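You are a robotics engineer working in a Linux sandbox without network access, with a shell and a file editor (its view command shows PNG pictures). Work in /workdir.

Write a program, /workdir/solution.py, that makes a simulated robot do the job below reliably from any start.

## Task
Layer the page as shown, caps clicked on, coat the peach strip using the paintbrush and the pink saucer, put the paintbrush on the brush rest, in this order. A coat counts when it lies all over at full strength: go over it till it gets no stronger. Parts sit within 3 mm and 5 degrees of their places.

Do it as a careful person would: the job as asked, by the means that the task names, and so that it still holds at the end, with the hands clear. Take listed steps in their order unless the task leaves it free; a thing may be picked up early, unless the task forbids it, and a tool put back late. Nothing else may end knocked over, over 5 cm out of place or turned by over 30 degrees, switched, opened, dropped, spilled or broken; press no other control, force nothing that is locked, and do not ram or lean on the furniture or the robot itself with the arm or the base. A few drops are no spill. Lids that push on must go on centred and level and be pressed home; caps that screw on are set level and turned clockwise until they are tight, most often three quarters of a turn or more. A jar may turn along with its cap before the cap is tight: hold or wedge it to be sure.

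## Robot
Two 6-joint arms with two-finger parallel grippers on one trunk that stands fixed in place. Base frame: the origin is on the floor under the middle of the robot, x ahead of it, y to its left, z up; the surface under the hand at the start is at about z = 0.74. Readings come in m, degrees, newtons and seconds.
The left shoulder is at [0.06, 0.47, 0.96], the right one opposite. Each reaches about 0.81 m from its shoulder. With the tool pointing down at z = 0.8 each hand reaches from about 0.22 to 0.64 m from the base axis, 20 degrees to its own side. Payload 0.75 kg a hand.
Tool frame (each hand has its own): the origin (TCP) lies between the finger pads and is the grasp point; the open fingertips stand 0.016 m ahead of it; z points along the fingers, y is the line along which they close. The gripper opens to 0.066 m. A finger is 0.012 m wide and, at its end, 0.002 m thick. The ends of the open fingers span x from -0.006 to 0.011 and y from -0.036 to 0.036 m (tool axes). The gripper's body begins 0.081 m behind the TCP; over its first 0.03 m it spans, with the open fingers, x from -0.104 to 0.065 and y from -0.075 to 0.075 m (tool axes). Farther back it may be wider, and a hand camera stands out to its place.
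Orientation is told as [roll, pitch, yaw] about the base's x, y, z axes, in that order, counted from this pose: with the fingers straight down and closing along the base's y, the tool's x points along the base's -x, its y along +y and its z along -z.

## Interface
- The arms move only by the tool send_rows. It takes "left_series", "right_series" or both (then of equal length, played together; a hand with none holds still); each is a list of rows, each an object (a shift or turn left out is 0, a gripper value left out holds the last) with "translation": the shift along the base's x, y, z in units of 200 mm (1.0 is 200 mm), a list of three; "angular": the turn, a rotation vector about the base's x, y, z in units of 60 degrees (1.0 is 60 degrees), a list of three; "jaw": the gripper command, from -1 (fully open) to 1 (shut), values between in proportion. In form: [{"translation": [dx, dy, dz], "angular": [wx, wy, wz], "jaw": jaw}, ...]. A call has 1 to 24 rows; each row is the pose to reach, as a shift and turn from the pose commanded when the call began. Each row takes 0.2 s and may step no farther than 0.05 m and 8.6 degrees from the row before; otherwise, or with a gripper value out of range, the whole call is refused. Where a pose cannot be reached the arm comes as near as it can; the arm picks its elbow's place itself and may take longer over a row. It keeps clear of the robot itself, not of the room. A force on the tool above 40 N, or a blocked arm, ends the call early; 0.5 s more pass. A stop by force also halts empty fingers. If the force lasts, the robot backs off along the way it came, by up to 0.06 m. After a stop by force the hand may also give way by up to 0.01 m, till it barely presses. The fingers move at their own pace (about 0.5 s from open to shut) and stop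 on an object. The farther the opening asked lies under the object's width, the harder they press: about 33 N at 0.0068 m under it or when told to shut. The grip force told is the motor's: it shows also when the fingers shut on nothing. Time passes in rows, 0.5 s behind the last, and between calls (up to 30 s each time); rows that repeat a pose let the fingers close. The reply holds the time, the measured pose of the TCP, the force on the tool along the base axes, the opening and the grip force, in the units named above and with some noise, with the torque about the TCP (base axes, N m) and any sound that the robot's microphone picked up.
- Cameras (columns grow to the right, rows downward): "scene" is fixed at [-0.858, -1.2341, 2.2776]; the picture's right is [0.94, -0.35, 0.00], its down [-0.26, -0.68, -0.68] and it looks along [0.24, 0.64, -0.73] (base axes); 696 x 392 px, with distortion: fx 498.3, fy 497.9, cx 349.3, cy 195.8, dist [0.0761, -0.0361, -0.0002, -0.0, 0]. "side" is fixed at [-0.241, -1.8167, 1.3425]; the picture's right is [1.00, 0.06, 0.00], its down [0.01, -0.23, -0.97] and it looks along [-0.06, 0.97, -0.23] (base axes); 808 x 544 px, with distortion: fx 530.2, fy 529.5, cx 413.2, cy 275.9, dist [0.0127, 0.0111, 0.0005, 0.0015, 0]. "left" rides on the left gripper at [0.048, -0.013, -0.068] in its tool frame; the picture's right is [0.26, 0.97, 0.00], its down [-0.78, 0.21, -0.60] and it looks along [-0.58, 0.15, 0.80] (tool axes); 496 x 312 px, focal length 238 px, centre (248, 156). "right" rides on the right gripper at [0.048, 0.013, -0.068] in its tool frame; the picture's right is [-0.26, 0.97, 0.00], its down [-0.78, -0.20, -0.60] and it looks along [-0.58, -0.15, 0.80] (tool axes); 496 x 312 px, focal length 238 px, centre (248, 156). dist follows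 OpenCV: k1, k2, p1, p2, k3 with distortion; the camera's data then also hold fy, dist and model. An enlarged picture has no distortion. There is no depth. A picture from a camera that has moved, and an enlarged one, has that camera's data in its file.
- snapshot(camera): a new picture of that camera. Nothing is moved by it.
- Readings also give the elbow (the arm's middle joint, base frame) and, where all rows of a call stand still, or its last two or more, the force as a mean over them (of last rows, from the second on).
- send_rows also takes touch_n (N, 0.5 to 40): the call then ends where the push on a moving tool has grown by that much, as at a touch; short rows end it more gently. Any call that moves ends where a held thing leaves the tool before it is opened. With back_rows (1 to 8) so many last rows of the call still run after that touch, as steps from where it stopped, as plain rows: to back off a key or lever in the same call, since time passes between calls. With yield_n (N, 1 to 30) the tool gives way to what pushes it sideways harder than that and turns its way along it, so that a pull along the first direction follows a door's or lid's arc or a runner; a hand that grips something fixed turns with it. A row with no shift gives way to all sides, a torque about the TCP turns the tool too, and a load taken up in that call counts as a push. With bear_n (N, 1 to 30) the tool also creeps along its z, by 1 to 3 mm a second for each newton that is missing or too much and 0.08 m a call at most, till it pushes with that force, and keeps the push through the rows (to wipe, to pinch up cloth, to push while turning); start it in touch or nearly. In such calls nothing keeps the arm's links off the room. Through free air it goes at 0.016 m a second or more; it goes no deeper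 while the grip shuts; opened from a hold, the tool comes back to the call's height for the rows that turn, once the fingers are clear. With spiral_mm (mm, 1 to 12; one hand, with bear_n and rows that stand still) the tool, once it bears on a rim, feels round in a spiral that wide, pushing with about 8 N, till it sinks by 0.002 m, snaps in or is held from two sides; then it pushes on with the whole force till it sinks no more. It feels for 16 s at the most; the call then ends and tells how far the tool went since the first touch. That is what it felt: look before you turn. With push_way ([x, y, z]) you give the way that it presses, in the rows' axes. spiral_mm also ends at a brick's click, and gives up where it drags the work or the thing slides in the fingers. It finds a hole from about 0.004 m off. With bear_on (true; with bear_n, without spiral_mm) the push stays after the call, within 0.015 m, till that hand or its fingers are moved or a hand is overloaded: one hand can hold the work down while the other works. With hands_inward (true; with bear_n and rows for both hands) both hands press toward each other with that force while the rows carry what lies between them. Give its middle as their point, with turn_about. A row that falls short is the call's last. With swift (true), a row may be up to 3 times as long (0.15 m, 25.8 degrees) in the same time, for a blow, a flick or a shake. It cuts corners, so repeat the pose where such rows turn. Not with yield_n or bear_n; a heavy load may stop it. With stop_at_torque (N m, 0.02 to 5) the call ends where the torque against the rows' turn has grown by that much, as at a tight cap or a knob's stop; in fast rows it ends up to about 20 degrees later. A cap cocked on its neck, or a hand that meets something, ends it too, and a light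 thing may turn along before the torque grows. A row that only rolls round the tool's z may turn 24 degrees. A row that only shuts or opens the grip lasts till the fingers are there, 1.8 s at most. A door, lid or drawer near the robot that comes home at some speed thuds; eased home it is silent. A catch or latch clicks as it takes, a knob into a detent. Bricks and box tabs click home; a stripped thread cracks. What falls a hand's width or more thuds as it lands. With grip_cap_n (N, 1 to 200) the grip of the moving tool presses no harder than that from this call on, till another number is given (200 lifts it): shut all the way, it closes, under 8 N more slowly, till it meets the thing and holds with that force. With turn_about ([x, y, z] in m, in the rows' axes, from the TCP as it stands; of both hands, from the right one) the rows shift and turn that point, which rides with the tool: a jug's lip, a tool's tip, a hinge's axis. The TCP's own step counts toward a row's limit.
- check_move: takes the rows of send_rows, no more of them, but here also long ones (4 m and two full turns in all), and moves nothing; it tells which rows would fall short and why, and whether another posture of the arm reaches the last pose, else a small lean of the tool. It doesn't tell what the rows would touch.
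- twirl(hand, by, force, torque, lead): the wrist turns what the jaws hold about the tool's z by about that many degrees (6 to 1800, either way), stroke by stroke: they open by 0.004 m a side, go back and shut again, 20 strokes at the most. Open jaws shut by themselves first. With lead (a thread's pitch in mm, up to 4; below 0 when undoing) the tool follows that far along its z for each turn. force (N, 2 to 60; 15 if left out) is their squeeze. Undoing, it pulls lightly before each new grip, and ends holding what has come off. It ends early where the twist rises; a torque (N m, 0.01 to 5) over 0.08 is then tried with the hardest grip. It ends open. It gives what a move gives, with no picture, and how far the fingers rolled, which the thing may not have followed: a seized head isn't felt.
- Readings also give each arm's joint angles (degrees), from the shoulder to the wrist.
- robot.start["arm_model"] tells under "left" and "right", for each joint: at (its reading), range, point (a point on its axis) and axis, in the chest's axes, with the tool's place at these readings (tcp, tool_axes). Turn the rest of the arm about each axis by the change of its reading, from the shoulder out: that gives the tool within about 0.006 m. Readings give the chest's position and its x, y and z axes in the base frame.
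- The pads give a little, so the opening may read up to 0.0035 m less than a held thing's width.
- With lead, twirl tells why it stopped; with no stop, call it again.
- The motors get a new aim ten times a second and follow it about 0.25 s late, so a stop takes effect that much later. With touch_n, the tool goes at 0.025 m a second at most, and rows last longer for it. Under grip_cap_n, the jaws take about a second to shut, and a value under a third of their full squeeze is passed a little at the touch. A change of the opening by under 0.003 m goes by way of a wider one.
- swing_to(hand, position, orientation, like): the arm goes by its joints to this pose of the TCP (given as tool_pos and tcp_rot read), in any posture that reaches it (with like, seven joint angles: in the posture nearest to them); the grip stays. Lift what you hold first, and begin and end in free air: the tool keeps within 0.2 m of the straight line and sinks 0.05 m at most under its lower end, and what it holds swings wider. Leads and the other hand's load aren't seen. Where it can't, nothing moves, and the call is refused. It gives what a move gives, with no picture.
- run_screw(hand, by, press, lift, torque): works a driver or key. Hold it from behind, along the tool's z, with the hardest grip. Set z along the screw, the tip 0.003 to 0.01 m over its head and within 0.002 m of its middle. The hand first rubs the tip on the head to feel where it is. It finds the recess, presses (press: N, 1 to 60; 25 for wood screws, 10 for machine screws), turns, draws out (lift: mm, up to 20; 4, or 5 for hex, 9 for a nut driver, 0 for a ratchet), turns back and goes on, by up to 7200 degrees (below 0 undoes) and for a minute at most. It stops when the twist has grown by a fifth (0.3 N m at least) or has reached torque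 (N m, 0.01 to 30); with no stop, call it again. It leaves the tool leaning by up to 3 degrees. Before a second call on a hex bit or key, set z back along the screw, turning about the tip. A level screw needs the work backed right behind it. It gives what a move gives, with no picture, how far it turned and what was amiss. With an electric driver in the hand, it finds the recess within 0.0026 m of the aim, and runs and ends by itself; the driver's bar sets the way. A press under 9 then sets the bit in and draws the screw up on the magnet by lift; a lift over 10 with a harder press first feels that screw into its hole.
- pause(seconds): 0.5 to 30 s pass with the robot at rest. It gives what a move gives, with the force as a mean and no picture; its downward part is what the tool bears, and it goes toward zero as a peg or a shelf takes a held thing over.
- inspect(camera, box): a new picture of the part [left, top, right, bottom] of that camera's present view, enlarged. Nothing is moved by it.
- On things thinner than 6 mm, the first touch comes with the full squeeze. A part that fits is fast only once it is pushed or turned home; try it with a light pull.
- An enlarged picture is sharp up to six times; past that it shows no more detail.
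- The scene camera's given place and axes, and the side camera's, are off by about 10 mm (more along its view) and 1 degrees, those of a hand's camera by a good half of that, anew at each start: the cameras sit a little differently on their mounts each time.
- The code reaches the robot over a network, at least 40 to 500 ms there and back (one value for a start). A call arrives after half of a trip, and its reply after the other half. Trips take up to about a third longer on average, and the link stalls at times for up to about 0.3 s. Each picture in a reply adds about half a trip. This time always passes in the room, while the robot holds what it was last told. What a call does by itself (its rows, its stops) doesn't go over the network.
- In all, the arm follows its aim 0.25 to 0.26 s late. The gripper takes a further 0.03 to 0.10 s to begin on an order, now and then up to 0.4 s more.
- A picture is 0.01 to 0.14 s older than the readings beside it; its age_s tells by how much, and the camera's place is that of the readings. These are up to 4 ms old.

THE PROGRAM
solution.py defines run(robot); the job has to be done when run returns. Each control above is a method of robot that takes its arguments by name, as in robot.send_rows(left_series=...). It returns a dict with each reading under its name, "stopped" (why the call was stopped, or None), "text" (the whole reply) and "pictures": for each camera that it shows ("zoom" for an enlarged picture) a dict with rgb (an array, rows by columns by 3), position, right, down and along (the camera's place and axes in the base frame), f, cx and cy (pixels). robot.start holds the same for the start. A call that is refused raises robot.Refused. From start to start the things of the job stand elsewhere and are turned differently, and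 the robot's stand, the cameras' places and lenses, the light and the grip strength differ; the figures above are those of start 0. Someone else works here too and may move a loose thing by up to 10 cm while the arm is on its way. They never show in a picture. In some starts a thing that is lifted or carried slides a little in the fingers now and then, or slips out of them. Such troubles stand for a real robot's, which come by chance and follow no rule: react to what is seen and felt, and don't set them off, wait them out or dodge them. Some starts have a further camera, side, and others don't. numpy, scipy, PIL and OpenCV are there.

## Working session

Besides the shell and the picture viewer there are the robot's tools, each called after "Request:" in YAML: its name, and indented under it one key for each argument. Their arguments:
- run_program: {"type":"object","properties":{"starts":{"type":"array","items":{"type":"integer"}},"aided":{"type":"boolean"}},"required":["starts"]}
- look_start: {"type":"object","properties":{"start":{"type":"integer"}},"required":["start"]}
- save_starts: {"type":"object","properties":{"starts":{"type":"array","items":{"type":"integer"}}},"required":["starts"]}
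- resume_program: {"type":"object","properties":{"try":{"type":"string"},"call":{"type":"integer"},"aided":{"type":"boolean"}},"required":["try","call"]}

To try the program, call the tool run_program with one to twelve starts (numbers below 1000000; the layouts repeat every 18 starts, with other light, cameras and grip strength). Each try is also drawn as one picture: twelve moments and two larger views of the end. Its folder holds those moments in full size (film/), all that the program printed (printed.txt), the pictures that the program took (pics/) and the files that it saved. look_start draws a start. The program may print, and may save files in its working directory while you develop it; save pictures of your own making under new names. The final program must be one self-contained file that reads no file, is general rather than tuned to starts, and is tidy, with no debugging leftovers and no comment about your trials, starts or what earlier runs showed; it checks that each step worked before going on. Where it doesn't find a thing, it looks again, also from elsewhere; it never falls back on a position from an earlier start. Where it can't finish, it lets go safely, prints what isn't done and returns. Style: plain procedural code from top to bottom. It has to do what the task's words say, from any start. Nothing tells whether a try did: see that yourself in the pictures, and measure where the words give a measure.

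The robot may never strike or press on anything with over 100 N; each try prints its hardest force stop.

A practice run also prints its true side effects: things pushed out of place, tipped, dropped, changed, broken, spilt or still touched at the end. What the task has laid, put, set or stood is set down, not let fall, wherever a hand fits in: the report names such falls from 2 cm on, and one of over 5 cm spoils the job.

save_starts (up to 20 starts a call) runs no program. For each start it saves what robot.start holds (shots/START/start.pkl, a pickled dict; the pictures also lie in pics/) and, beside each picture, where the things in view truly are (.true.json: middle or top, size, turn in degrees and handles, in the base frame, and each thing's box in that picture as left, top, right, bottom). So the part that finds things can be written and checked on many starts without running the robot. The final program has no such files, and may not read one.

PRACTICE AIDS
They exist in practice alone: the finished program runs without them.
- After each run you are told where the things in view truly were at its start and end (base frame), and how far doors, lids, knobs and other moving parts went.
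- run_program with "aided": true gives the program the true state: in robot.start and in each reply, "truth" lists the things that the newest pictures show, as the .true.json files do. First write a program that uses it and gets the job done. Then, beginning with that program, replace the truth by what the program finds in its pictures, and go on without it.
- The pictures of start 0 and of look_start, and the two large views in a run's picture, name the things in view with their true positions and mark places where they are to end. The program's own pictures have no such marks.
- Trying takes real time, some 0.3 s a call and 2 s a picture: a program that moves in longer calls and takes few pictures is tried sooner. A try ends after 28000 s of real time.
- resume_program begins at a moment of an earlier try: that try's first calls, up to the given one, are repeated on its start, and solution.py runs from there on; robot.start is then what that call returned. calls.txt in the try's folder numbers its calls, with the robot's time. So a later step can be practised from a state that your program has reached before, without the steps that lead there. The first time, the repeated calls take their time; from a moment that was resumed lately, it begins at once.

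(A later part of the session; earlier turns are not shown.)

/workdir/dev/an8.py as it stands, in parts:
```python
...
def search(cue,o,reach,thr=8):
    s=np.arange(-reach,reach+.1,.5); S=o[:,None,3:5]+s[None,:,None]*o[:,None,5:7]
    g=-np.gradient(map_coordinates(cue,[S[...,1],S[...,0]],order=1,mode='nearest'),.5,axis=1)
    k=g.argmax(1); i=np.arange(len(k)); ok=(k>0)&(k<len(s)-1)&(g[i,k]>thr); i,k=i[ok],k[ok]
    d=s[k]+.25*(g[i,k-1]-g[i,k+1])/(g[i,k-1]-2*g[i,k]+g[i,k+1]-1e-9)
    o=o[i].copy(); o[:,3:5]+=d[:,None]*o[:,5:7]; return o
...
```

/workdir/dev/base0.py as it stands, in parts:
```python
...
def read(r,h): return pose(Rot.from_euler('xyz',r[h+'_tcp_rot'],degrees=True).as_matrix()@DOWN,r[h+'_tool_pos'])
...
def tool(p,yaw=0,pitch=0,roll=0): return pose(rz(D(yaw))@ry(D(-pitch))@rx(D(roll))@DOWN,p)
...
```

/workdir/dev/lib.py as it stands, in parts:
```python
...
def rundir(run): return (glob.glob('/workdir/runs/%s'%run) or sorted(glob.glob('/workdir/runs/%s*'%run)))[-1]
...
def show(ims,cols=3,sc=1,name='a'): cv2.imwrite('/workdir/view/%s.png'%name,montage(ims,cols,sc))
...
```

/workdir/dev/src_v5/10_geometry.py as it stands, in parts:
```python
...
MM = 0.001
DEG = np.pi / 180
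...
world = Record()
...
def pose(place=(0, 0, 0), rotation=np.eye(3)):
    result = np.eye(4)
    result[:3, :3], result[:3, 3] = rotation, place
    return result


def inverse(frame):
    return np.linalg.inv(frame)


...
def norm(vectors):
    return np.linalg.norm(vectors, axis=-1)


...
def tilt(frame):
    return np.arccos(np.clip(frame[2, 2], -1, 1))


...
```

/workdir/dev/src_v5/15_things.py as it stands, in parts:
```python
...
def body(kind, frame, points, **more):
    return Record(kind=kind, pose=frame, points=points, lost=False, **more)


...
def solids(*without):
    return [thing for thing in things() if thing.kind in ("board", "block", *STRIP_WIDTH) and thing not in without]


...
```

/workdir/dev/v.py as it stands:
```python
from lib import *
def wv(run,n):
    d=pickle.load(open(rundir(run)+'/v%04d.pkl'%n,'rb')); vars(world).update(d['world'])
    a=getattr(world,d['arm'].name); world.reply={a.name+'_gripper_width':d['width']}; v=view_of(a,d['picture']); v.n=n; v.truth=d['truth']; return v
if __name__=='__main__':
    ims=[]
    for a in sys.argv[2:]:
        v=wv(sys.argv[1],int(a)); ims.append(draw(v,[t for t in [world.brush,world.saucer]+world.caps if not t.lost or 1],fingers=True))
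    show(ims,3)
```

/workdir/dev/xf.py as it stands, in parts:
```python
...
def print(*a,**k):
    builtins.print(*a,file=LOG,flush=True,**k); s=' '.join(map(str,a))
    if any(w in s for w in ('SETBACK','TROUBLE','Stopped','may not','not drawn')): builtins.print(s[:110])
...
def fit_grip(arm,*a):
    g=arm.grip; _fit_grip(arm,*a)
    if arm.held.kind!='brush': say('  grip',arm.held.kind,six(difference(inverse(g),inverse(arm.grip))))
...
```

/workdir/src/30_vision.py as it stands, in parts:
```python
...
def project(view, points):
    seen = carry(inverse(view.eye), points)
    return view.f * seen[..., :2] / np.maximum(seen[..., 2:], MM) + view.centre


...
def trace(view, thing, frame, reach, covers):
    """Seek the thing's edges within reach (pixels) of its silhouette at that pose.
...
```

View /workdir/view/a.png

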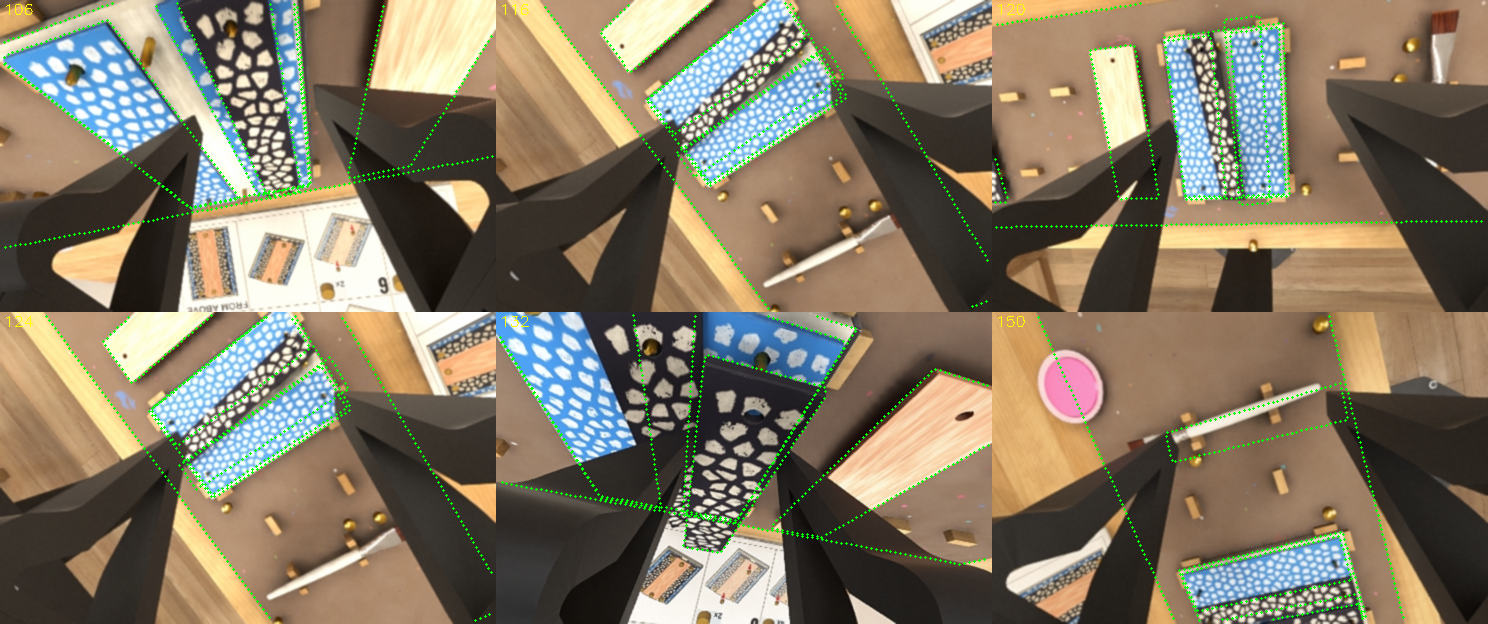

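```bash
cd /workdir/runs; grep -h "STOPPED" 059_start*/log.txt | cut -c1-90; for s in 13; do grep -v "sight\|settle\|CKPT\|heard\|loc seat_cap\|  held\|let go" 059_start$s/log.txt | cut -c1-130 | sed -n 20,150p; done
```

```text
  [135] STOPPED stopped in row 8 (left hand): the held thing left the tool; the commanded 
  [56] STOPPED stopped in row 9 (left hand): the held thing left the tool; the commanded p
  [113] STOPPED stopped in row 7 (right hand): the held thing left the tool; the commanded
[108]   grip black [ 1.4 -0.2  1.2 -0.   0.2 -0.5]
[115]   loc move_strip black [-0.1 -0.7 -0.9 -0.4 -0.4  0.2] 115 0.93 True
[115] TAKE left black [  0 375  21] tilt 0 yaw 0 pitch 10 w 0.049999999999999996 score 6.10
[117]   loc see_before_g black [ 1.1  0.1  0.  -0.1 -0.2 -0. ] 104 0.85 True
[122]   grip black [-0.7  0.7  0.5  0.  -0.2  0.3]
[127]   loc move_strip black [ 0.4 -1.  -0.9 -0.5 -0.4 -0. ] 115 0.92 True
[127] STEP lay_layer [2] t=240
[127] TAKE left peach [  0 138  21] tilt 0 yaw 0 pitch 10 w 0.066 score 6.37
[129]   loc see_before_g peach [ 0.3 -0.   0.2 -0.  -0.3 -0. ] 129 1.00 True
  [135] STOPPED stopped in row 8 (left hand): the held thing left the tool; the commanded pose is now the measured one
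[136] SETBACK something has slipped from the fingers
[144] FIND peach True [ -2 138  22] 0 1
[144] TAKE left peach [ -2 138  22] tilt 1 yaw 0 pitch 10 w 0.066 score 6.37
[146]   loc see_before_g peach [ 0.5  0.1 -0.1  0.7 -0.1 -0. ] 129 1.00 True
[152]   grip peach [-0.1  0.7  0.3 -0.1  0.   0.4]
[162]   grip peach [-0.8 -0.1 -3.1 -0.1  2.2 -0. ]
[168]   loc move_strip peach [ 0.9 -1.2 -0.5  0.  -0.4  0. ] 109 0.87 True
[168] STEP cap_post [array([86, 40, 29])] t=317
[172] check [-108 -256   15] -> [(array([-109, -256,   15]), 0, -142)]
[176] check [-175 -141    6] -> [(array([-176, -141,    5]), 2, 118)]
[179] check [-177  -36    6] -> [(array([-178,  -36,    5]), 1, 176)]
[183] check [-115 -413   15] -> [(array([-115, -412,   15]), 1, 130)]
[186] check [ -59 -219   15] -> [(array([ -57, -216,   14]), 2, -107)]
[186] TAKE left cap [-176 -141    5] tilt 1 yaw -56 pitch 20 w 0.03 score 3.01
[191]   loc see_before_g cap [ 0.2  0.1 -0.1 -0.  -0.   0. ] 36 0.55 True
[198]   grip cap [ 0.6 -1.3 -1.5  0.3  0.4  0. ]
[203]   press 12 from 5.3 to [-0.6 -0.1 -1.3] [4.0, -2.24, 13.86] []
[204]   press 22 from -1.3 to [-0.9  0.4 -5. ] [5.94, -3.21, 20.75] ['snap']
[206] STEP cap_post [array([ 86, -40,  29])] t=401
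[206] TAKE left cap [-178  -36    5] tilt 1 yaw -94 pitch 26 w 0.03 score 2.47
[209]   loc see_before_g cap [ 0.4  0.2 -0.2 -0.  -0.   0. ] 38 0.56 True
[217]   grip cap [ 0.1 -3.1 -2.1  1.  -0.2  0. ]
[222]   press 12 from 6.0 to [-0.2  1.  -1.6] [1.38, -0.98, 15.37] []
[223]   press 22 from -1.6 to [-0.5  1.6 -2.6] [2.33, -1.49, 22.8] []
[227]   grip cap [-0.2 -3.   3.4 -7.5  0.6  0.1]
[232]   press 12 from 6.7 to [-1.5  1.3 -0.6] [-0.32, -0.28, 16.55] []
[233]   press 22 from -0.6 to [-1.5  1.5 -1. ] [1.6, -0.57, 26.75] []
[237]   grip cap [-0.2 -6.7 -2.3  8.3 -0.9 -0.1]
[243]   press 12 from 4.9 to [-0.4  0.9 -1. ] [2.57, -1.98, 15.7] []
[244]   press 22 from -1.0 to [-0.4  1.2 -1.4] [2.58, -1.38, 24.62] []
[248]   grip cap [ 0.2 -0.1 -0.4  1.2 -0.2  0.1]
[252]   press 12 from 6.4 to [-1.1  1.2 -0.9] [1.69, -1.05, 15.16] []
[253]   press 22 from -0.9 to [-1.2  1.4 -1.3] [1.52, -0.73, 25.4] []
[254] SETBACK a cap doesn't click on its post
[267] check [-177  -34    6] -> [(array([-178,  -34,    6]), 90, 84)]
[267] TAKE left cap [-109 -256   15] tilt 0 yaw -57 pitch 34 w 0.03 score 2.16
[270]   loc see_before_g cap [-0.8  0.9 -0.1 -0.  -0.  -0. ] 40 0.57 True
[276]   grip cap [ 2.3 -3.  -2.  -0.2 -0.   0. ]
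[283]   press 12 from 6.6 to [-1.3  0.8 -2. ] [-1.55, 1.13, 15.2] []
[284]   press 22 from -2.0 to [-2.   1.3 -6.2] [2.73, -2.33, 21.35] []
[288] SETBACK the cap sits badly in the fingers
[306] check [-103 -262   15] -> [(array([-104, -263,   15]), 2, -107)]
[310] check [  21 -275   15] -> [(array([  20, -275,   15]), 2, 54)]
[310] TAKE left cap [-104 -263   15] tilt 1 yaw -57 pitch 34 w 0.03 score 2.07
[315]   loc see_before_g cap [-0.9  1.  -0.1 -0.   0.  -0. ] 37 0.54 True
[323]   grip cap [ 1.8 -2.6 -1.9 -1.1 -0.3  0.1]
[331]   press 12 from 6.3 to [ 0.4  0.1 -0.7] [5.36, -3.03, 14.22] []
[332]   press 22 from -0.7 to [-0.4  0.6 -3.7] [6.82, -3.92, 20.57] []
[336]   grip cap [ 2.  -2.   3.  -5.3 -3.7  0.3]
[341]   press 12 from 7.1 to [-0.1  0.3 -0.5] [-1.15, 1.14, 15.46] []
[342]   press 22 from -0.5 to [ 0.3  0.5 -1.4] [-0.47, 0.75, 23.54] []
[346]   grip cap [ 1.1 -1.7  2.6 -7.4 -5.   0.1]
  [354] left hand out of reach, approached as far as the arm can: row 1 (row 1: joint 2 at its end (1 is at the shoulder); short b
  [356] left hand out of reach, approached as far as the arm can: row 1 (row 1: joint 2 at its end (1 is at the shoulder); short b
  [358] left hand out of reach, approached as far as the arm can: row 1 (row 1: joint 2 at its end (1 is at the shoulder); short b
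  [360] left hand out of reach, approached as far as the arm can: row 1 (row 1: joint 2 at its end (1 is at the shoulder); short b
[361]   press 12 from 4.0 to [-2.3  0.8  1.7] None []
  [362] left hand out of reach, approached as far as the arm can: row 1 (row 1: joint 2 at its end (1 is at the shoulder); short b
  [364] left hand out of reach, approached as far as the arm can: row 2 (row 2: joint 2 at its end (1 is at the shoulder); short b
  [366] left hand out of reach, approached as far as the arm can: row 2 (row 2: joint 2 at its end (1 is at the shoulder); short b
  [368] left hand out of reach, approached as far as the arm can: row 2 (row 2: joint 2 at its end (1 is at the shoulder); short b
  [370] left hand out of reach, approached as far as the arm can: row 1 (row 1: joint 2 at its end (1 is at the shoulder); short b
  [372] left hand out of reach, approached as far as the arm can: row 2 (row 2: joint 2 at its end (1 is at the shoulder); short b
[373]   press 22 from 1.7 to [-2.7  1.2  1.6] None []
[377]   grip cap [  9.2 -10.2  -8.8  -0.8  -2.1   0.9]
[385]   press 12 from 8.3 to [-3.   2.2 -9.1] [-1.71, 0.59, 11.55] []
[386]   press 22 from -9.1 to [-3.   2.6 -9.7] [3.78, -2.82, 23.86] []
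[387] SETBACK a cap doesn't click on its post
[405] check [-104 -262   15] -> [(array([-104, -263,   15]), 89, 120)]
[405] TAKE right cap [ -57 -216   14] tilt 2 yaw 28 pitch 20 w 0.03 score -0.87
[408]   loc see_before_g cap [-0.  -0.8  0.  -0.   0.   0. ] 20 0.95 True
[423] check [-130 -120   19] -> [(array([-129, -120,   15]), 1, 73)]
[423] TAKE left cap [-129 -120   15] tilt 0 yaw -81 pitch 26 w 0.03 score 2.43
[426]   loc see_before_g cap [-0.   1.5 -0.1 -0.  -0.   0. ] 32 0.47 True
[433]   grip cap [ 0.8 -2.6 -4.7  3.8  0.8  0.3]
[438]   press 12 from 6.3 to [-0.4  0.9 -0.1] [2.74, -1.19, 14.74] []
[439]   press 22 from -0.1 to [-0.3  1.1 -0.4] [3.65, -2.16, 25.24] []
[443]   grip cap [ 0.8 -3.2  1.2 -8.6 -1.5  0. ]
[451]   press 12 from 4.3 to [-0.3  0.3  0.6] [3.61, -2.23, 15.3] []
[452]   press 22 from 0.6 to [-0.2  0.6 -0. ] [3.54, -1.77, 24.82] []
[456]   grip cap [  5.  -13.8  -9.6  -5.6  -3.2   0.6]
[460]   press 12 from 1.5 to [-3.5  3.2 -8.3] [3.07, -1.84, 13.14] []
  [461] left hand out of reach, approached as far as the arm can: row 1 (row 1: joint 2 at its end (1 is at the shoulder); short b
  [463] left hand out of reach, approached as far as the arm can: row 2 (row 2: joint 2 at its end (1 is at the shoulder); short b
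  [465] left hand out of reach, approached as far as the arm can: row 2 (row 2: joint 2 at its end (1 is at the shoulder); short b
  [467] left hand out of reach, approached as far as the arm can: row 2 (row 2: joint 2 at its end (1 is at the shoulder); short b
[468]   press 22 from -8.3 to [ -4.4   7.  -13. ] None []
[472]   grip cap [-4.  11.5 20.4 -2.4  1.6 -1.3]
[472] SETBACK a cap doesn't click on its post
[487] check [-129 -123   15] -> [(array([-129, -124,   15]), 89, 98)]
[487] TAKE right cap [  20 -275   15] tilt 2 yaw 64 pitch 19 w 0.03 score -0.97
[492]   loc see_before_g cap [ 0.1 -0.6 -0.1  0.  -0.  -0. ] 56 0.84 True
[504] check [-130 -159   20] -> [(array([-129, -158,   15]), 2, -88)]
[504] TAKE left cap [-129 -158   15] tilt 2 yaw -83 pitch 34 w 0.03 score 2.17
[509]   loc see_before_g cap [-0.1  0.4 -0.2  0.  -0.  -0. ] 38 0.55 True
[515]   grip cap [ 0.9 -2.2 -1.9 -0.9 -0.6  0.2]
[520]   press 12 from 6.1 to [-0.1 -0.2 -0.5] [3.49, -2.94, 14.37] []
[521]   press 22 from -0.5 to [-0.2 -0.5 -1.8] [7.66, -5.3, 21.1] ['snap']
[523] STEP cap_post [array([-86,  40,  29])] t=974
[523] TAKE right cap [-115 -412   15] tilt 1 yaw 29 pitch 9 w 0.03 score -0.79
[527]   loc see_before_g cap [-0.3 -0.2  0.1 -0.   0.  -0. ] 63 0.97 True
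[539] check [-130 -160   17] -> [(array([-129, -161,   15]), 2, -87)]
[539] TAKE left cap [-129 -161   15] tilt 1 yaw -53 pitch 10 w 0.03 score 3.30
[544]   loc see_before_g cap [-0.5 -0.1 -0.1 -0.  -0.   0. ] 50 0.77 True
[551]   grip cap [-0.1 -0.  -2.4 -0.6 -0.3  0. ]
[554]   press 12 from 3.9 to [ 0.4 -0.1 -2. ] [1.87, -0.88, 15.46] ['snap']
[556] STEP cap_post [array([-86, -40,  29])] t=1045
[556] TAKE left cap [-178  -34    6] tilt 89 yaw -95 pitch 39 w 0.03 score 2.31
[559]   loc see_before_g cap [ 0.1 -1.   1.6 -1.6 -0.   0. ] 37 0.54 True
[571] check [-88 140  20] -> [(array([-86, 140,  15]), 0, -166)]
[571] TAKE left cap [-86 140  15] tilt 0 yaw -24 pitch 9 w 0.03 score 3.30
[574]   loc see_before_g cap [-0.4  0.4  0.  -0.   0.   0. ] 60 0.92 True
[580]   grip cap [ 1.6 -0.1 -0.7 -0.2 -1.  -0. ]
[587]   press 12 from 4.3 to [ 1.2 -1.3 -1.1] [2.7, -2.34, 15.1] ['snap']
[589] STEP cap_post [array([86,  0, 33])] t=1103
[589] TAKE left cap [-129 -124   15] tilt 89 yaw -81 pitch 39 w 0.03 score 2.46
[592]   loc see_before_g cap [ 0.2 -0.2  3.  -2.5 -0.   0. ] 47 0.69 True
[603] check [-85 140  19] -> [(array([-83, 140,  15]), 0, -58)]
[603] TAKE left cap [-83 140  15] tilt 0 yaw -69 pitch 27 w 0.03 score 2.88
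[606]   loc see_before_g cap [-0.2  0.6 -0.1 -0.  -0.   0. ] 43 0.63 True
[612]   grip cap [ 1.6 -2.7 -2.5  0.6 -0.   0.1]
```

```bash
cd /workdir/dev; cat > t36.py <<'E'
from v import *
import re, lib
def truth_of(v,name,J):
    return [(np.array(t['centre'])-J,t) for t in v.truth or [] if t['name']==name]
def cases(runs):
    for r in runs:
        J=None
        L=open(rundir(r)+'/log.txt').read().split('\n')
        for i,l in enumerate(L):
            m=re.match(r'\[(\d+)\]\s+(loc see_before_g|grip) cap',l)
            if 'TAKE' in l: tk=l
            if not m: continue
            v=wv(r,int(m[1])); j=[t for t in v.truth if 'journal' in t['name']]
            if j: J=np.array([*j[0]['centre'][:2],.74])
            if J is None: J=pickle.load(open('truth18.pkl','rb'))[int(r.split('start')[1])%18][1]
            nxt=[x for x in L[i+1:i+8] if 'press' in x][:2]
            yield r,int(m[1]),m[2][-6:],v,J,re.search(r'pitch (-?\d+)',tk)[1],('snap' in ''.join(nxt)),l
RUNS=['059_start%d'%k for k in (1,3,10,13)]
if __name__=='__main__':
  for r,n,what,v,J,p,snap,l in cases(RUNS):
    arm=v.arm
    if what!='grip': continue
    s=arm.held; T=truth_of(v,'post cap',J)
    if not T: print(r,n,'no truth'); continue
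    c,t=min(T,key=lambda p:norm(p[0]-s.pose[:3,3]))
    e=lambda:((s.pose[:3,3]-c)@v.tool[:3,:3]*1e3).round(1)
    e0=e(); lib.where=lambda a:v.tool
    try: fit_grip(arm,v,[arm.grip],pose(),np.array([3*MM,.6*MM,3*MM,DEG,4*DEG,DEG]))
    except Setback: print('FAIL',end=' ')
    print(r[9:],n,arm.name[0],'pitch',p,'prior',e0,'fit',e(),'tilt %.1f/%s'%(tilt(s.pose)/DEG,t['tilt']),'cap in tool',(inverse(arm.grip)[:3,3]*1e3).round(1),snap)
E
python3 t36.py
```

```text
1 208 l pitch 27 prior [ 0.3 -0.1  1.6] fit [-1.4  0.1  2.4] tilt 1.5/1 cap in tool [ 4.1  0.2 16.1] True
1 231 r pitch 26 prior [ 0.6 -0.3  1.5] fit [-1.1 -0.7  3. ] tilt 1.4/1 cap in tool [ 3.3 -0.5 16.7] True
1 247 r pitch 20 prior [1.1 1.8 2.6] fit [-0.   1.6  2.6] tilt 0.4/1 cap in tool [ 3.8 -0.3 17.8] True
1 269 r pitch 9 prior [1.5 0.5 1.3] fit [1.7 0.3 2.1] tilt 1.9/0 cap in tool [ 3.8 -0.2 14.7] True
1 286 r pitch 34 prior [ 0.8 -0.   0. ] fit [ 0.3 -0.5  1.5] tilt 1.2/0 cap in tool [ 4.4 -0.5 16.7] True
1 317 r pitch 10 prior [1.  0.1 1.6] fit [ 0.7 -0.1  2.1] tilt 0.6/1 cap in tool [ 4.  -0.2 14.6] True
3 190 l pitch 39 prior [ 1.9 -0.4  2.3] fit [ 1.7 -0.3  1.4] tilt 1.6/1 cap in tool [ 5.   0.1 14.1] False
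3 203 l pitch 39 prior [ 5.3 -0.4  4.2] fit [ 4.2 -0.5 -3.4] tilt 4.8/42 cap in tool [ 3.4 -0.5  6.8] False
3 230 l pitch 39 prior [-1.8 -0.2  3. ] fit [-1.8 -0.2  2.9] tilt 2.3/14 cap in tool [-0.2  0.1 12.1] False
3 257 l pitch 39 prior [-1.5  1.   2.8] fit [-1.6  1.   2.6] tilt 3.2/14 cap in tool [-0.4  0.2 12. ] False
3 313 l pitch 39 prior [ 1.2 -0.2  3.4] fit [ 1.1 -0.1  1.6] tilt 0.7/0 cap in tool [ 5.6  0.1 15.8] False
3 322 l pitch 39 prior [4.8 0.4 3.8] fit [-0.2  0.2  0.7] tilt 22.0/30 cap in tool [ 0.5  0.  12.7] False
3 341 l pitch 39 prior [-0.6 -0.   1.3] fit [-0.5  0.   1.7] tilt 3.8/4 cap in tool [ 0.6  0.1 13.3] False
3 368 l pitch 39 prior [-1.1 -0.3  2.2] fit [-1.2 -0.2  3.1] tilt 4.6/1 cap in tool [ 0.2  0.2 13.9] False
3 428 l pitch 39 prior [ 1.9 -0.4  4.8] fit [ 0.9 -0.3  2.2] tilt 0.5/1 cap in tool [ 5.   0.1 15.4] False
3 438 l pitch 39 prior [ 3.4 -0.4  3.1] fit [ 1.9 -0.8 -1.7] tilt 3.7/10 cap in tool [ 3.5 -0.2 10.9] False
3 484 l pitch 26 prior [ 1.7 -0.2  4. ] fit [ 0.2 -0.   2.2] tilt 0.9/0 cap in tool [ 5.   0.2 16.4] True
3 523 l pitch 45 prior [ 1.2 -0.9  1.5] fit [-0.  -0.7  0.3] tilt 3.8/0 cap in tool [ 6.   0.2 16. ] False
3 543 l pitch 45 prior [ 5.2 -0.6  2.4] fit [ 1.2 -0.7 -0.6] tilt 10.5/9 cap in tool [ 2.   0.  13.6] False
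3 573 l pitch 45 prior [ 1.7 -0.3  0.2] fit [ 0.7 -0.1 -0.3] tilt 1.6/0 cap in tool [ 6.3  0.2 17.1] True
3 610 l pitch 20 prior [ 1.  -0.8  2.7] fit [ 0.8 -0.8  1.3] tilt 3.2/0 cap in tool [ 4.2  0.1 12.7] True
3 628 r pitch 20 prior [-0.   0.6  0.2] fit [-1.2  0.4  2.4] tilt 0.8/0 cap in tool [ 0.8 -0.2 16. ] False
3 638 r pitch 20 prior [1.1 0.4 4.5] fit [-1.   0.3  2.6] tilt 5.3/9 cap in tool [-1.8 -0.3 14.3] False
3 648 r pitch 20 prior [-1.2  0.6  2.8] fit [-1.9  0.5  2.4] tilt 1.1/6 cap in tool [-2.6 -0.2 13.9] True
3 684 l pitch 34 prior [ 2.9 -0.4  1.2] fit [ 1.2 -0.3  0.3] tilt 2.3/0 cap in tool [ 5.   0.1 14.6] True
3 721 l pitch 20 prior [-0.2 -0.7  1.3] fit [-0.4 -0.6  0.5] tilt 1.7/0 cap in tool [ 4.1  0.1 13.9] True
10 219 l pitch 20 prior [ 0.6 -0.3 -0.2] fit [ 0.2 -0.1  1.5] tilt 0.5/1 cap in tool [ 4.1  0.2 16.7] True
10 254 l pitch 26 prior [ 1.2  0.1 -1. ] fit [-0.   0.4  1.4] tilt 0.4/0 cap in tool [ 4.2  0.3 19.4] True
10 287 l pitch 10 prior [-0.   0.2  0. ] fit [-0.8  0.3  1.5] tilt 2.8/0 cap in tool [ 3.1  0.1 14.2] True
10 304 r pitch 20 prior [ 0.8  0.  -0. ] fit [ 0.1 -0.3  1.5] tilt 1.6/0 cap in tool [ 3.6 -0.3 16.3] True
10 337 l pitch 20 prior [ 2.3 -0.3 -0.9] fit [1.5 0.  0.7] tilt 0.6/0 cap in tool [ 3.8  0.3 17.1] True
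10 387 l pitch 0 prior [ 0.5 -0.3  0.4] fit [ 0.8 -0.3  1.2] tilt 2.9/1 cap in tool [ 2.8  0.  13.8] True
13 198 l pitch 20 prior [ 0.5 -0.1  0.5] fit [-0.4  0.2  2.2] tilt 1.2/0 cap in tool [ 4.   0.3 16.9] True
13 217 l pitch 26 prior [ 0.9 -0.9 -0.3] fit [-1.2 -0.4  3.1] tilt 1.5/0 cap in tool [ 3.9  0.5 19.5] False
13 227 l pitch 26 prior [ 1.2 -0.1  4.9] fit [-3.2 -0.2  3.4] tilt 7.4/29 cap in tool [-0.2  0.4 18. ] False
13 237 l pitch 26 prior [-0.7  0.1  4.1] fit [-9.   2.1 13.7] tilt 3.9/52 cap in tool [-8.4  2.4 27.4] False
13 248 l pitch 26 prior [-6.2 -0.4  9. ] fit [-6.5 -0.3  9.4] tilt 1.7/60 cap in tool [-5.8  0.9 22.8] False
13 276 l pitch 34 prior [ 0.3 -1.1 -1.4] fit [-1.5 -0.7  2.4] tilt 0.3/1 cap in tool [ 4.7  0.4 22.2] False
13 323 l pitch 34 prior [-0.  -0.5 -1. ] fit [-1.9 -0.1  2.6] tilt 0.9/0 cap in tool [ 2.   0.4 19.9] False
13 336 l pitch 34 prior [ 3.9 -0.6  3.8] fit [-1.  -0.1  3.5] tilt 8.0/10 cap in tool [-2.5  0.6 19.3] False
13 346 l pitch 34 prior [ 1.9 -0.5  3.3] fit [-1.1 -0.7  2.1] tilt 7.7/26 cap in tool [-4.7  0.4 17.3] False
13 377 l pitch 34 prior [-0.6 -1.1  3.3] fit [-11.2   1.1  15.3] tilt 2.8/39 cap in tool [-15.2   2.8  29.3] False
13 433 l pitch 26 prior [-0.7 -1.7 -2.6] fit [-1.1 -1.6  1.8] tilt 0.5/4 cap in tool [ 4.2  0.1 20.6] False
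13 443 l pitch 26 prior [ 1.1 -1.9  2. ] fit [-2.3 -1.9  2.9] tilt 9.4/28 cap in tool [ 0.9  0.4 22.4] False
13 456 l pitch 26 prior [-0.8 -2.2  3.8] fit [-10.9   0.3  17.8] tilt 7.3/46 cap in tool [-9.4  3.2 36.2] False
13 472 l pitch 26 prior [-8.1  0.9 23.5] fit [-2.2 -2.4  1. ] tilt 3.6/90 cap in tool [-3.2  0.3 13.8] False
13 515 l pitch 34 prior [-0.1 -1.7 -1.1] fit [-1.1 -1.3  1.9] tilt 1.5/0 cap in tool [ 4.4  0.5 20.3] True
13 551 l pitch 10 prior [ 1.  -2.9  0. ] fit [ 0.5 -2.6  2.4] tilt 1.0/0 cap in tool [ 3.2  0.3 17.1] True
13 580 l pitch 9 prior [ 0.9 -2.   0.7] fit [-0.4 -1.8  1.9] tilt 0.7/0 cap in tool [ 2.1  0.2 14.7] True
13 612 l pitch 27 prior [ 2.6 -1.4 -1.4] fit [ 0.4 -0.9  2.2] tilt 0.4/0 cap in tool [ 2.3  0.5 18.6] True
13 643 l pitch 0 prior [ 1.4 -1.5  0.3] fit [ 0.8 -1.3  1.4] tilt 1.7/0 cap in tool [ 3.2  0.2 13.8] True
```

```bash
cd /workdir/runs; for s in 1 3 10; do echo == $s; grep "TAKE.*cap\|press\|loc seat_cap\|STEP cap\|SETBACK" 059_start$s/log.txt | cut -c1-110 | sed 's/score.*//' ; done | head -150
```

```text
== 1
[150] STEP cap_post [array([86, 40, 29])] t=212
[176] TAKE right cap [ -7 -98  15] tilt 1 yaw 86 pitch 26 w 0.03 
[197] TAKE left cap [-128  120   14] tilt 2 yaw -93 pitch 27 w 0.03 
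[208]   loc seat_cap post [-0.7  1.2 -0.2  0.   0.   0. ] 16 0.59 True
[216]   press 12 from 6.3 to [-0.1  0.5 -0.7] [6.74, -5.62, 14.5] []
[217]   press 22 from -0.7 to [-0.4  0.7 -3.5] [6.34, -5.13, 22.87] ['snap']
[219] STEP cap_post [array([ 86, -40,  29])] t=326
[219] TAKE right cap [-102 -484    6] tilt 0 yaw -62 pitch 26 w 0.03 
[231]   loc seat_cap post [-0.1  0.3  0.1  0.   0.   0. ] 20 0.74 True
[234]   press 12 from 5.3 to [ 0.6 -0.7 -1.5] [4.51, 3.6, 13.81] ['snap']
[236] STEP cap_post [array([-86,  40,  29])] t=355
[236] TAKE right cap [  99 -256   15] tilt 1 yaw -52 pitch 20 w 0.03 
[247]   loc seat_cap post [-0.9 -0.5 -0.1  0.   0.   0. ] 20 0.74 True
[255]   press 12 from 5.2 to [ 0.2  0.3 -1.8] [2.69, 3.95, 12.89] ['snap']
[257] STEP cap_post [array([-86, -40,  29])] t=383
[257] TAKE right cap [  96 -211   15] tilt 1 yaw 56 pitch 9 w 0.03 
[269]   loc seat_cap post [-1.3 -1.1 -0.3  0.  -0.   0. ] 19 0.76 True
[274]   press 12 from 4.9 to [ 1.1  0.4 -1. ] [1.85, 1.98, 13.92] ['snap']
[276] STEP cap_post [array([86,  0, 33])] t=407
[276] TAKE right cap [-168 -239    5] tilt 1 yaw -3 pitch 34 w 0.03 
[286]   loc seat_cap post [-1.3 -1.3 -0.3 -0.   0.  -0. ] 16 0.53 True
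[291]   press 12 from 5.3 to [ 2.   1.  -1.1] [6.76, 6.06, 14.42] ['snap']
[293] STEP cap_post [array([-86,   0,  33])] t=430
[293] TAKE right cap [-156 -177    7] tilt 89 yaw 0 pitch 29 w 0.03 
[308] TAKE right cap [  14 -364   15] tilt 0 yaw 13 pitch 10 w 0.03 
[317]   loc seat_cap post [-2.  -1.6 -0.2 -0.   0.  -0. ] 13 0.54 False
[325]   press 12 from 7.0 to [ 0.1  0.2 -0.6] [5.47, 6.95, 13.28] ['snap']
[497] SETBACK the arm falls short
== 3
[159] STEP cap_post [array([86, 40, 29])] t=265
[178] TAKE left cap [-124 -190   15] tilt 0 yaw -59 pitch 39 w 0.03 
[190]   loc seat_cap post [-1.2  2.3 -1.  -0.   0.   0. ] 28 0.93 True
[198]   press 12 from 7.5 to [-1.6  1.6 -2.8] [-2.04, 1.07, 15.63] []
[199]   press 22 from -2.8 to [-1.6  1.6 -3.1] [4.5, -2.53, 26.15] []
[203]   loc seat_cap post [-1.6  2.3 -0.7 -0.   0.   0. ] 23 0.77 True
[218]   press 12 from 2.8 to [-34.1  24.2  -5. ] None []
[226]   press 22 from -5.0 to [-33.6  25.2  -5.5] None []
[230]   loc seat_cap post [0. 0. 0. 0. 0. 0.] 0 0.00 False
[245]   press 12 from 6.0 to [-40.1  27.5   1. ] None []
[253]   press 22 from 1.0 to [-42.5  29.4  -6.7] None []
[257]   loc seat_cap post [0. 0. 0. 0. 0. 0.] 0 0.00 False
[272]   press 12 from 0.7 to [-43.1  28.7  -5.4] None []
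[284]   press 22 from -5.4 to [-42.1  28.4   0.3] None []
[285] SETBACK a cap doesn't click on its post
[302] TAKE left cap [-120 -196   15] tilt 0 yaw -59 pitch 39 w 0.03 
[313]   loc seat_cap post [-1.4  0.1 -0.3 -0.   0.   0. ] 26 0.87 True
[317]   press 12 from 6.0 to [-1.9  0.6 -1.6] [-0.15, -0.19, 15.57] []
[318]   press 22 from -1.6 to [-2.8  0.7 -4.3] [1.93, -2.14, 24.78] []
[322]   loc seat_cap post [-1.7  0.6 -0.4 -0.   0.  -0. ] 26 0.87 True
[337]   press 12 from 4.7 to [-12.2   8.9   8. ] None []
[341]   loc seat_cap post [-1.3  0.7 -0.2  0.   0.   0. ] 20 0.87 True
[356]   press 12 from 9.0 to [-23.   14.9   3.9] None []
[364]   press 22 from 3.9 to [-23.3  15.   -1. ] None []
[368]   loc seat_cap post [-1.   0.6 -0.3  0.  -0.   0. ] 8 0.62 False
[383]   press 12 from 7.4 to [-23.3  16.   -0.1] None []
[395]   press 22 from -0.1 to [-24.2  16.2  -5.5] None []
[396] SETBACK a cap doesn't click on its post
[414] TAKE left cap [-116 -201   15] tilt 0 yaw -59 pitch 39 w 0.03 
[428]   loc seat_cap post [-1.3  0.7 -0.5 -0.  -0.  -0. ] 23 0.77 True
[433]   press 12 from 6.4 to [-0.6 -0.  -2.3] [1.96, -1.74, 14.23] []
[434]   press 22 from -2.3 to [-0.5 -0.  -3.3] [4.04, -3.69, 22.8] []
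[438] SETBACK a cap doesn't click on its post
[453] TAKE left cap [-113 -202   15] tilt 0 yaw -59 pitch 39 w 0.03 
[458] SETBACK the cap has moved
[469] TAKE left cap [ -84 -128   15] tilt 0 yaw -53 pitch 26 w 0.03 
[484]   loc seat_cap post [-1.5  0.9 -0.2  0.   0.  -0. ] 23 0.82 True
[490]   press 12 from 5.7 to [ 0.  -0.4 -1.2] [7.2, -5.55, 12.9] []
[491]   press 22 from -1.2 to [-1.4  0.3 -5.1] [4.05, -3.67, 19.98] ['snap']
[493] STEP cap_post [array([ 86, -40,  29])] t=791
[493] TAKE right cap [   4 -207   15] tilt 1 yaw -26 pitch 9 w 0.03 
[512] TAKE left cap [-130 -117   15] tilt 0 yaw -26 pitch 45 w 0.03 
[523]   loc seat_cap post [-1.   0.1 -0.3  0.   0.  -0. ] 30 0.97 True
[531]   press 12 from 6.8 to [-0.8  0.3 -0.4] [2.58, -2.48, 13.79] []
[539]   press 22 from -0.4 to [-1.5  0.8 -2.6] None []
[543] SETBACK a cap doesn't click on its post
[560] TAKE left cap [-128 -118   15] tilt 0 yaw -86 pitch 45 w 0.03 
[573]   loc seat_cap post [-1.3  0.1 -0.1 -0.   0.   0. ] 28 0.90 True
[578]   press 12 from 4.4 to [-0.2 -0.3 -0.3] [6.99, -6.05, 13.47] ['snap']
[580] STEP cap_post [array([-86,  40,  29])] t=945
[580] TAKE right cap [-180 -338    5] tilt 1 yaw 31 pitch 0 w 0.03 
[598] TAKE left cap [-129 -121   15] tilt 0 yaw -56 pitch 20 w 0.03 
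[610]   loc seat_cap post [-1.1  0.1 -0.1 -0.   0.   0. ] 24 0.89 True
[613]   press 12 from 4.3 to [-0.1 -0.5 -0.8] [3.43, -3.13, 13.99] ['snap']
[615] STEP cap_post [array([-86, -40,  29])] t=1006
[615] TAKE right cap [  80 -272   15] tilt 1 yaw 24 pitch 20 w 0.03 
[628]   loc seat_cap post [-0.8  0.5 -0.  -0.  -0.  -0. ] 21 0.81 True
[633]   press 12 from 6.9 to [ 0.1 -0.2 -2.3] [3.37, 3.93, 12.26] []
[634]   press 22 from -2.3 to [ 0.  -0.6 -3.6] [4.82, 5.39, 21.28] []
[638]   loc seat_cap post [-0.8  0.1 -0.1 -0.  -0.   0. ] 20 0.74 True
[643]   press 12 from 5.1 to [ 0.5  0.5 -2.2] [0.01, -0.19, 14.36] []
[644]   press 22 from -2.2 to [ 0.6  0.4 -2.7] [5.37, 6.48, 25.97] []
[648]   loc seat_cap post [-1.   0.  -0.1 -0.  -0.   0. ] 20 0.80 True
[656]   press 12 from 6.2 to [-0.5  1.5 -1.9] [-0.38, 0.54, 14.83] ['snap']
[659] STEP cap_post [array([86,  0, 33])] t=1068
[659] TAKE right cap [ -12 -516    5] tilt 1 yaw 0 pitch 0 w 0.03 
[673] TAKE left cap [-130 -119   15] tilt 0 yaw -71 pitch 34 w 0.03 
[684]   loc seat_cap post [-1.4  0.7 -0.4  0.  -0.  -0. ] 21 0.72 True
[688]   press 12 from 8.1 to [ 0.2 -0.2 -0.6] [10.24, -7.63, 13.1] ['snap']
[690] STEP cap_post [array([-86,   0,  33])] t=1124
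[690] TAKE right cap [  15 -426    7] tilt 89 yaw 88 pitch 48 w 0.03 
[710] TAKE left cap [-130 -119   15] tilt 0 yaw -56 pitch 20 w 0.03 
[721]   loc seat_cap post [-0.8  0.  -0.1 -0.   0.  -0. ] 20 0.74 True
[726]   press 12 from 4.6 to [-0.1  0.3 -0.6] [3.34, -3.51, 14.67] ['snap']
== 10
[144] SETBACK the peach strip doesn't lie in its place
[183] STEP cap_post [array([86, 40, 29])] t=307
[209] TAKE left cap [-127  -83   15] tilt 0 yaw 19 pitch 20 w 0.03 
[219]   loc seat_cap post [-0.6  0.3 -0.1 -0.   0.   0. ] 20 0.77 True
[222]   press 12 from 5.5 to [-0.  -0.  -1.5] [-0.73, -0.51, 15.91] ['snap']
[224] STEP cap_post [array([ 86, -40,  29])] t=402
[224] TAKE right cap [ 68 -99  14] tilt 0 yaw 73 pitch 45 w 0.03 
[243] TAKE left cap [-131 -121   15] tilt 0 yaw -88 pitch 26 w 0.03 
[254]   loc seat_cap post [-0.2  0.7 -0.1 -0.   0.   0. ] 23 0.82 True
[260]   press 12 from 7.2 to [ 0.1  0.4 -0.8] [2.95, -2.42, 15.35] ['snap']
[262] STEP cap_post [array([-86,  40,  29])] t=475
[262] TAKE right cap [ -65 -268   15] tilt 0 yaw 99 pitch 0 w 0.03 
[276] TAKE left cap [-128 -120   15] tilt 0 yaw -57 pitch 10 w 0.03 
[287]   loc seat_cap post [-0.7 -0.  -0.1  0.  -0.   0. ] 21 0.84 True
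[292]   press 12 from 4.6 to [ 0.7 -0.5 -1.4] [2.97, -2.38, 16.34] ['snap']
[294] STEP cap_post [array([-86, -40,  29])] t=537
[294] TAKE right cap [ 113 -297   15] tilt 2 yaw 26 pitch 20 w 0.03 
[304]   loc seat_cap post [-0.1 -0.2 -0.1 -0.  -0.   0. ] 20 0.77 True
[312]   press 12 from 5.6 to [ 0.5  0.7 -0.7] [0.24, 0.88, 15.85] ['snap']
[314] STEP cap_post [array([86,  0, 33])] t=572
[314] TAKE right cap [-184 -387    6] tilt 0 yaw 36 pitch 0 w 0.03 
[327] TAKE left cap [-130 -119   15] tilt 0 yaw -58 pitch 20 w 0.03 
[337]   loc seat_cap post [-1.   0.5 -0.2 -0.   0.   0. ] 21 0.81 True
[342]   press 12 from 7.4 to [ 0.7 -0.4 -1.7] [3.61, -2.24, 14.0] ['snap']
[344] STEP cap_post [array([-86,   0,  33])] t=629
[344] TAKE right cap [-169 -282    6] tilt 179 yaw 0 pitch -25 w 0.03 
[361] TAKE left cap [-128 -127   15] tilt 89 yaw -94 pitch 29 w 0.03 
[377] TAKE left cap [ 14 295  15] tilt 1 yaw -9 pitch 0 w 0.03 
[387]   loc seat_cap post [-0.9  0.3 -0.1  0.  -0.  -0. ] 14 0.58 False
[390]   press 12 from 4.0 to [ 0.6 -0.6 -0.6] [1.36, -1.58, 19.27] ['snap']
[447] SETBACK the paintbrush has shifted in the fingers
[502] SETBACK the paintbrush has shifted in the fingers
[555] SETBACK the paintbrush has shifted in the fingers
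[609] SETBACK the paintbrush has shifted in the fingers
[665] SETBACK the paintbrush has shifted in the fingers
[720] SETBACK the paintbrush has shifted in the fingers
```

```bash
cd /workdir/dev; cat > t37.py <<'E'
from t36 import *
ims=[]
for a in sys.argv[1:]:
    r,n=a.split(':'); v=wv('059_start'+r,int(n)); arm=v.arm; lib.where=lambda a:v.tool
    fit_grip(arm,v,[arm.grip],pose(),np.array([3*MM,.6*MM,3*MM,DEG,4*DEG,DEG]))
    s=arm.held; post=min(world.posts,key=lambda p:norm(p.pose[:2,3]-s.pose[:2,3]))
    sc=2; im=cv2.resize(v.rgb[...,::-1].clip(0,255).astype(np.uint8),None,fx=sc,fy=sc,interpolation=cv2.INTER_CUBIC)
    for t in (s,post):
        p=body(t.kind,t.pose,t.points); pts,pix,nor,sought=trace(v,p,p.pose,6,solids(s))
        for u in project(v,sought): cv2.circle(im,tuple(np.int32((u+.5)*sc)),1,(0,255,0),-1)
        for u in pix: cv2.circle(im,tuple(np.int32((u+.5)*sc)),1,(0,0,255),-1)
    c=((project(v,s.pose[:3,3])+project(v,post.pose[:3,3]))/2*sc).astype(int); im=cv2.copyMakeBorder(im,300,300,300,300,0)[c[1]+50:c[1]+550,c[0]+120:c[0]+480].copy()
    cv2.putText(im,a,(3,14),0,.5,(0,255,255),1); ims.append(im)
show(ims,4)
E
python3 t37.py 13:217 13:323 3:190 3:523 1:269 10:387 3:628 1:286
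```

```text
(no output)
```

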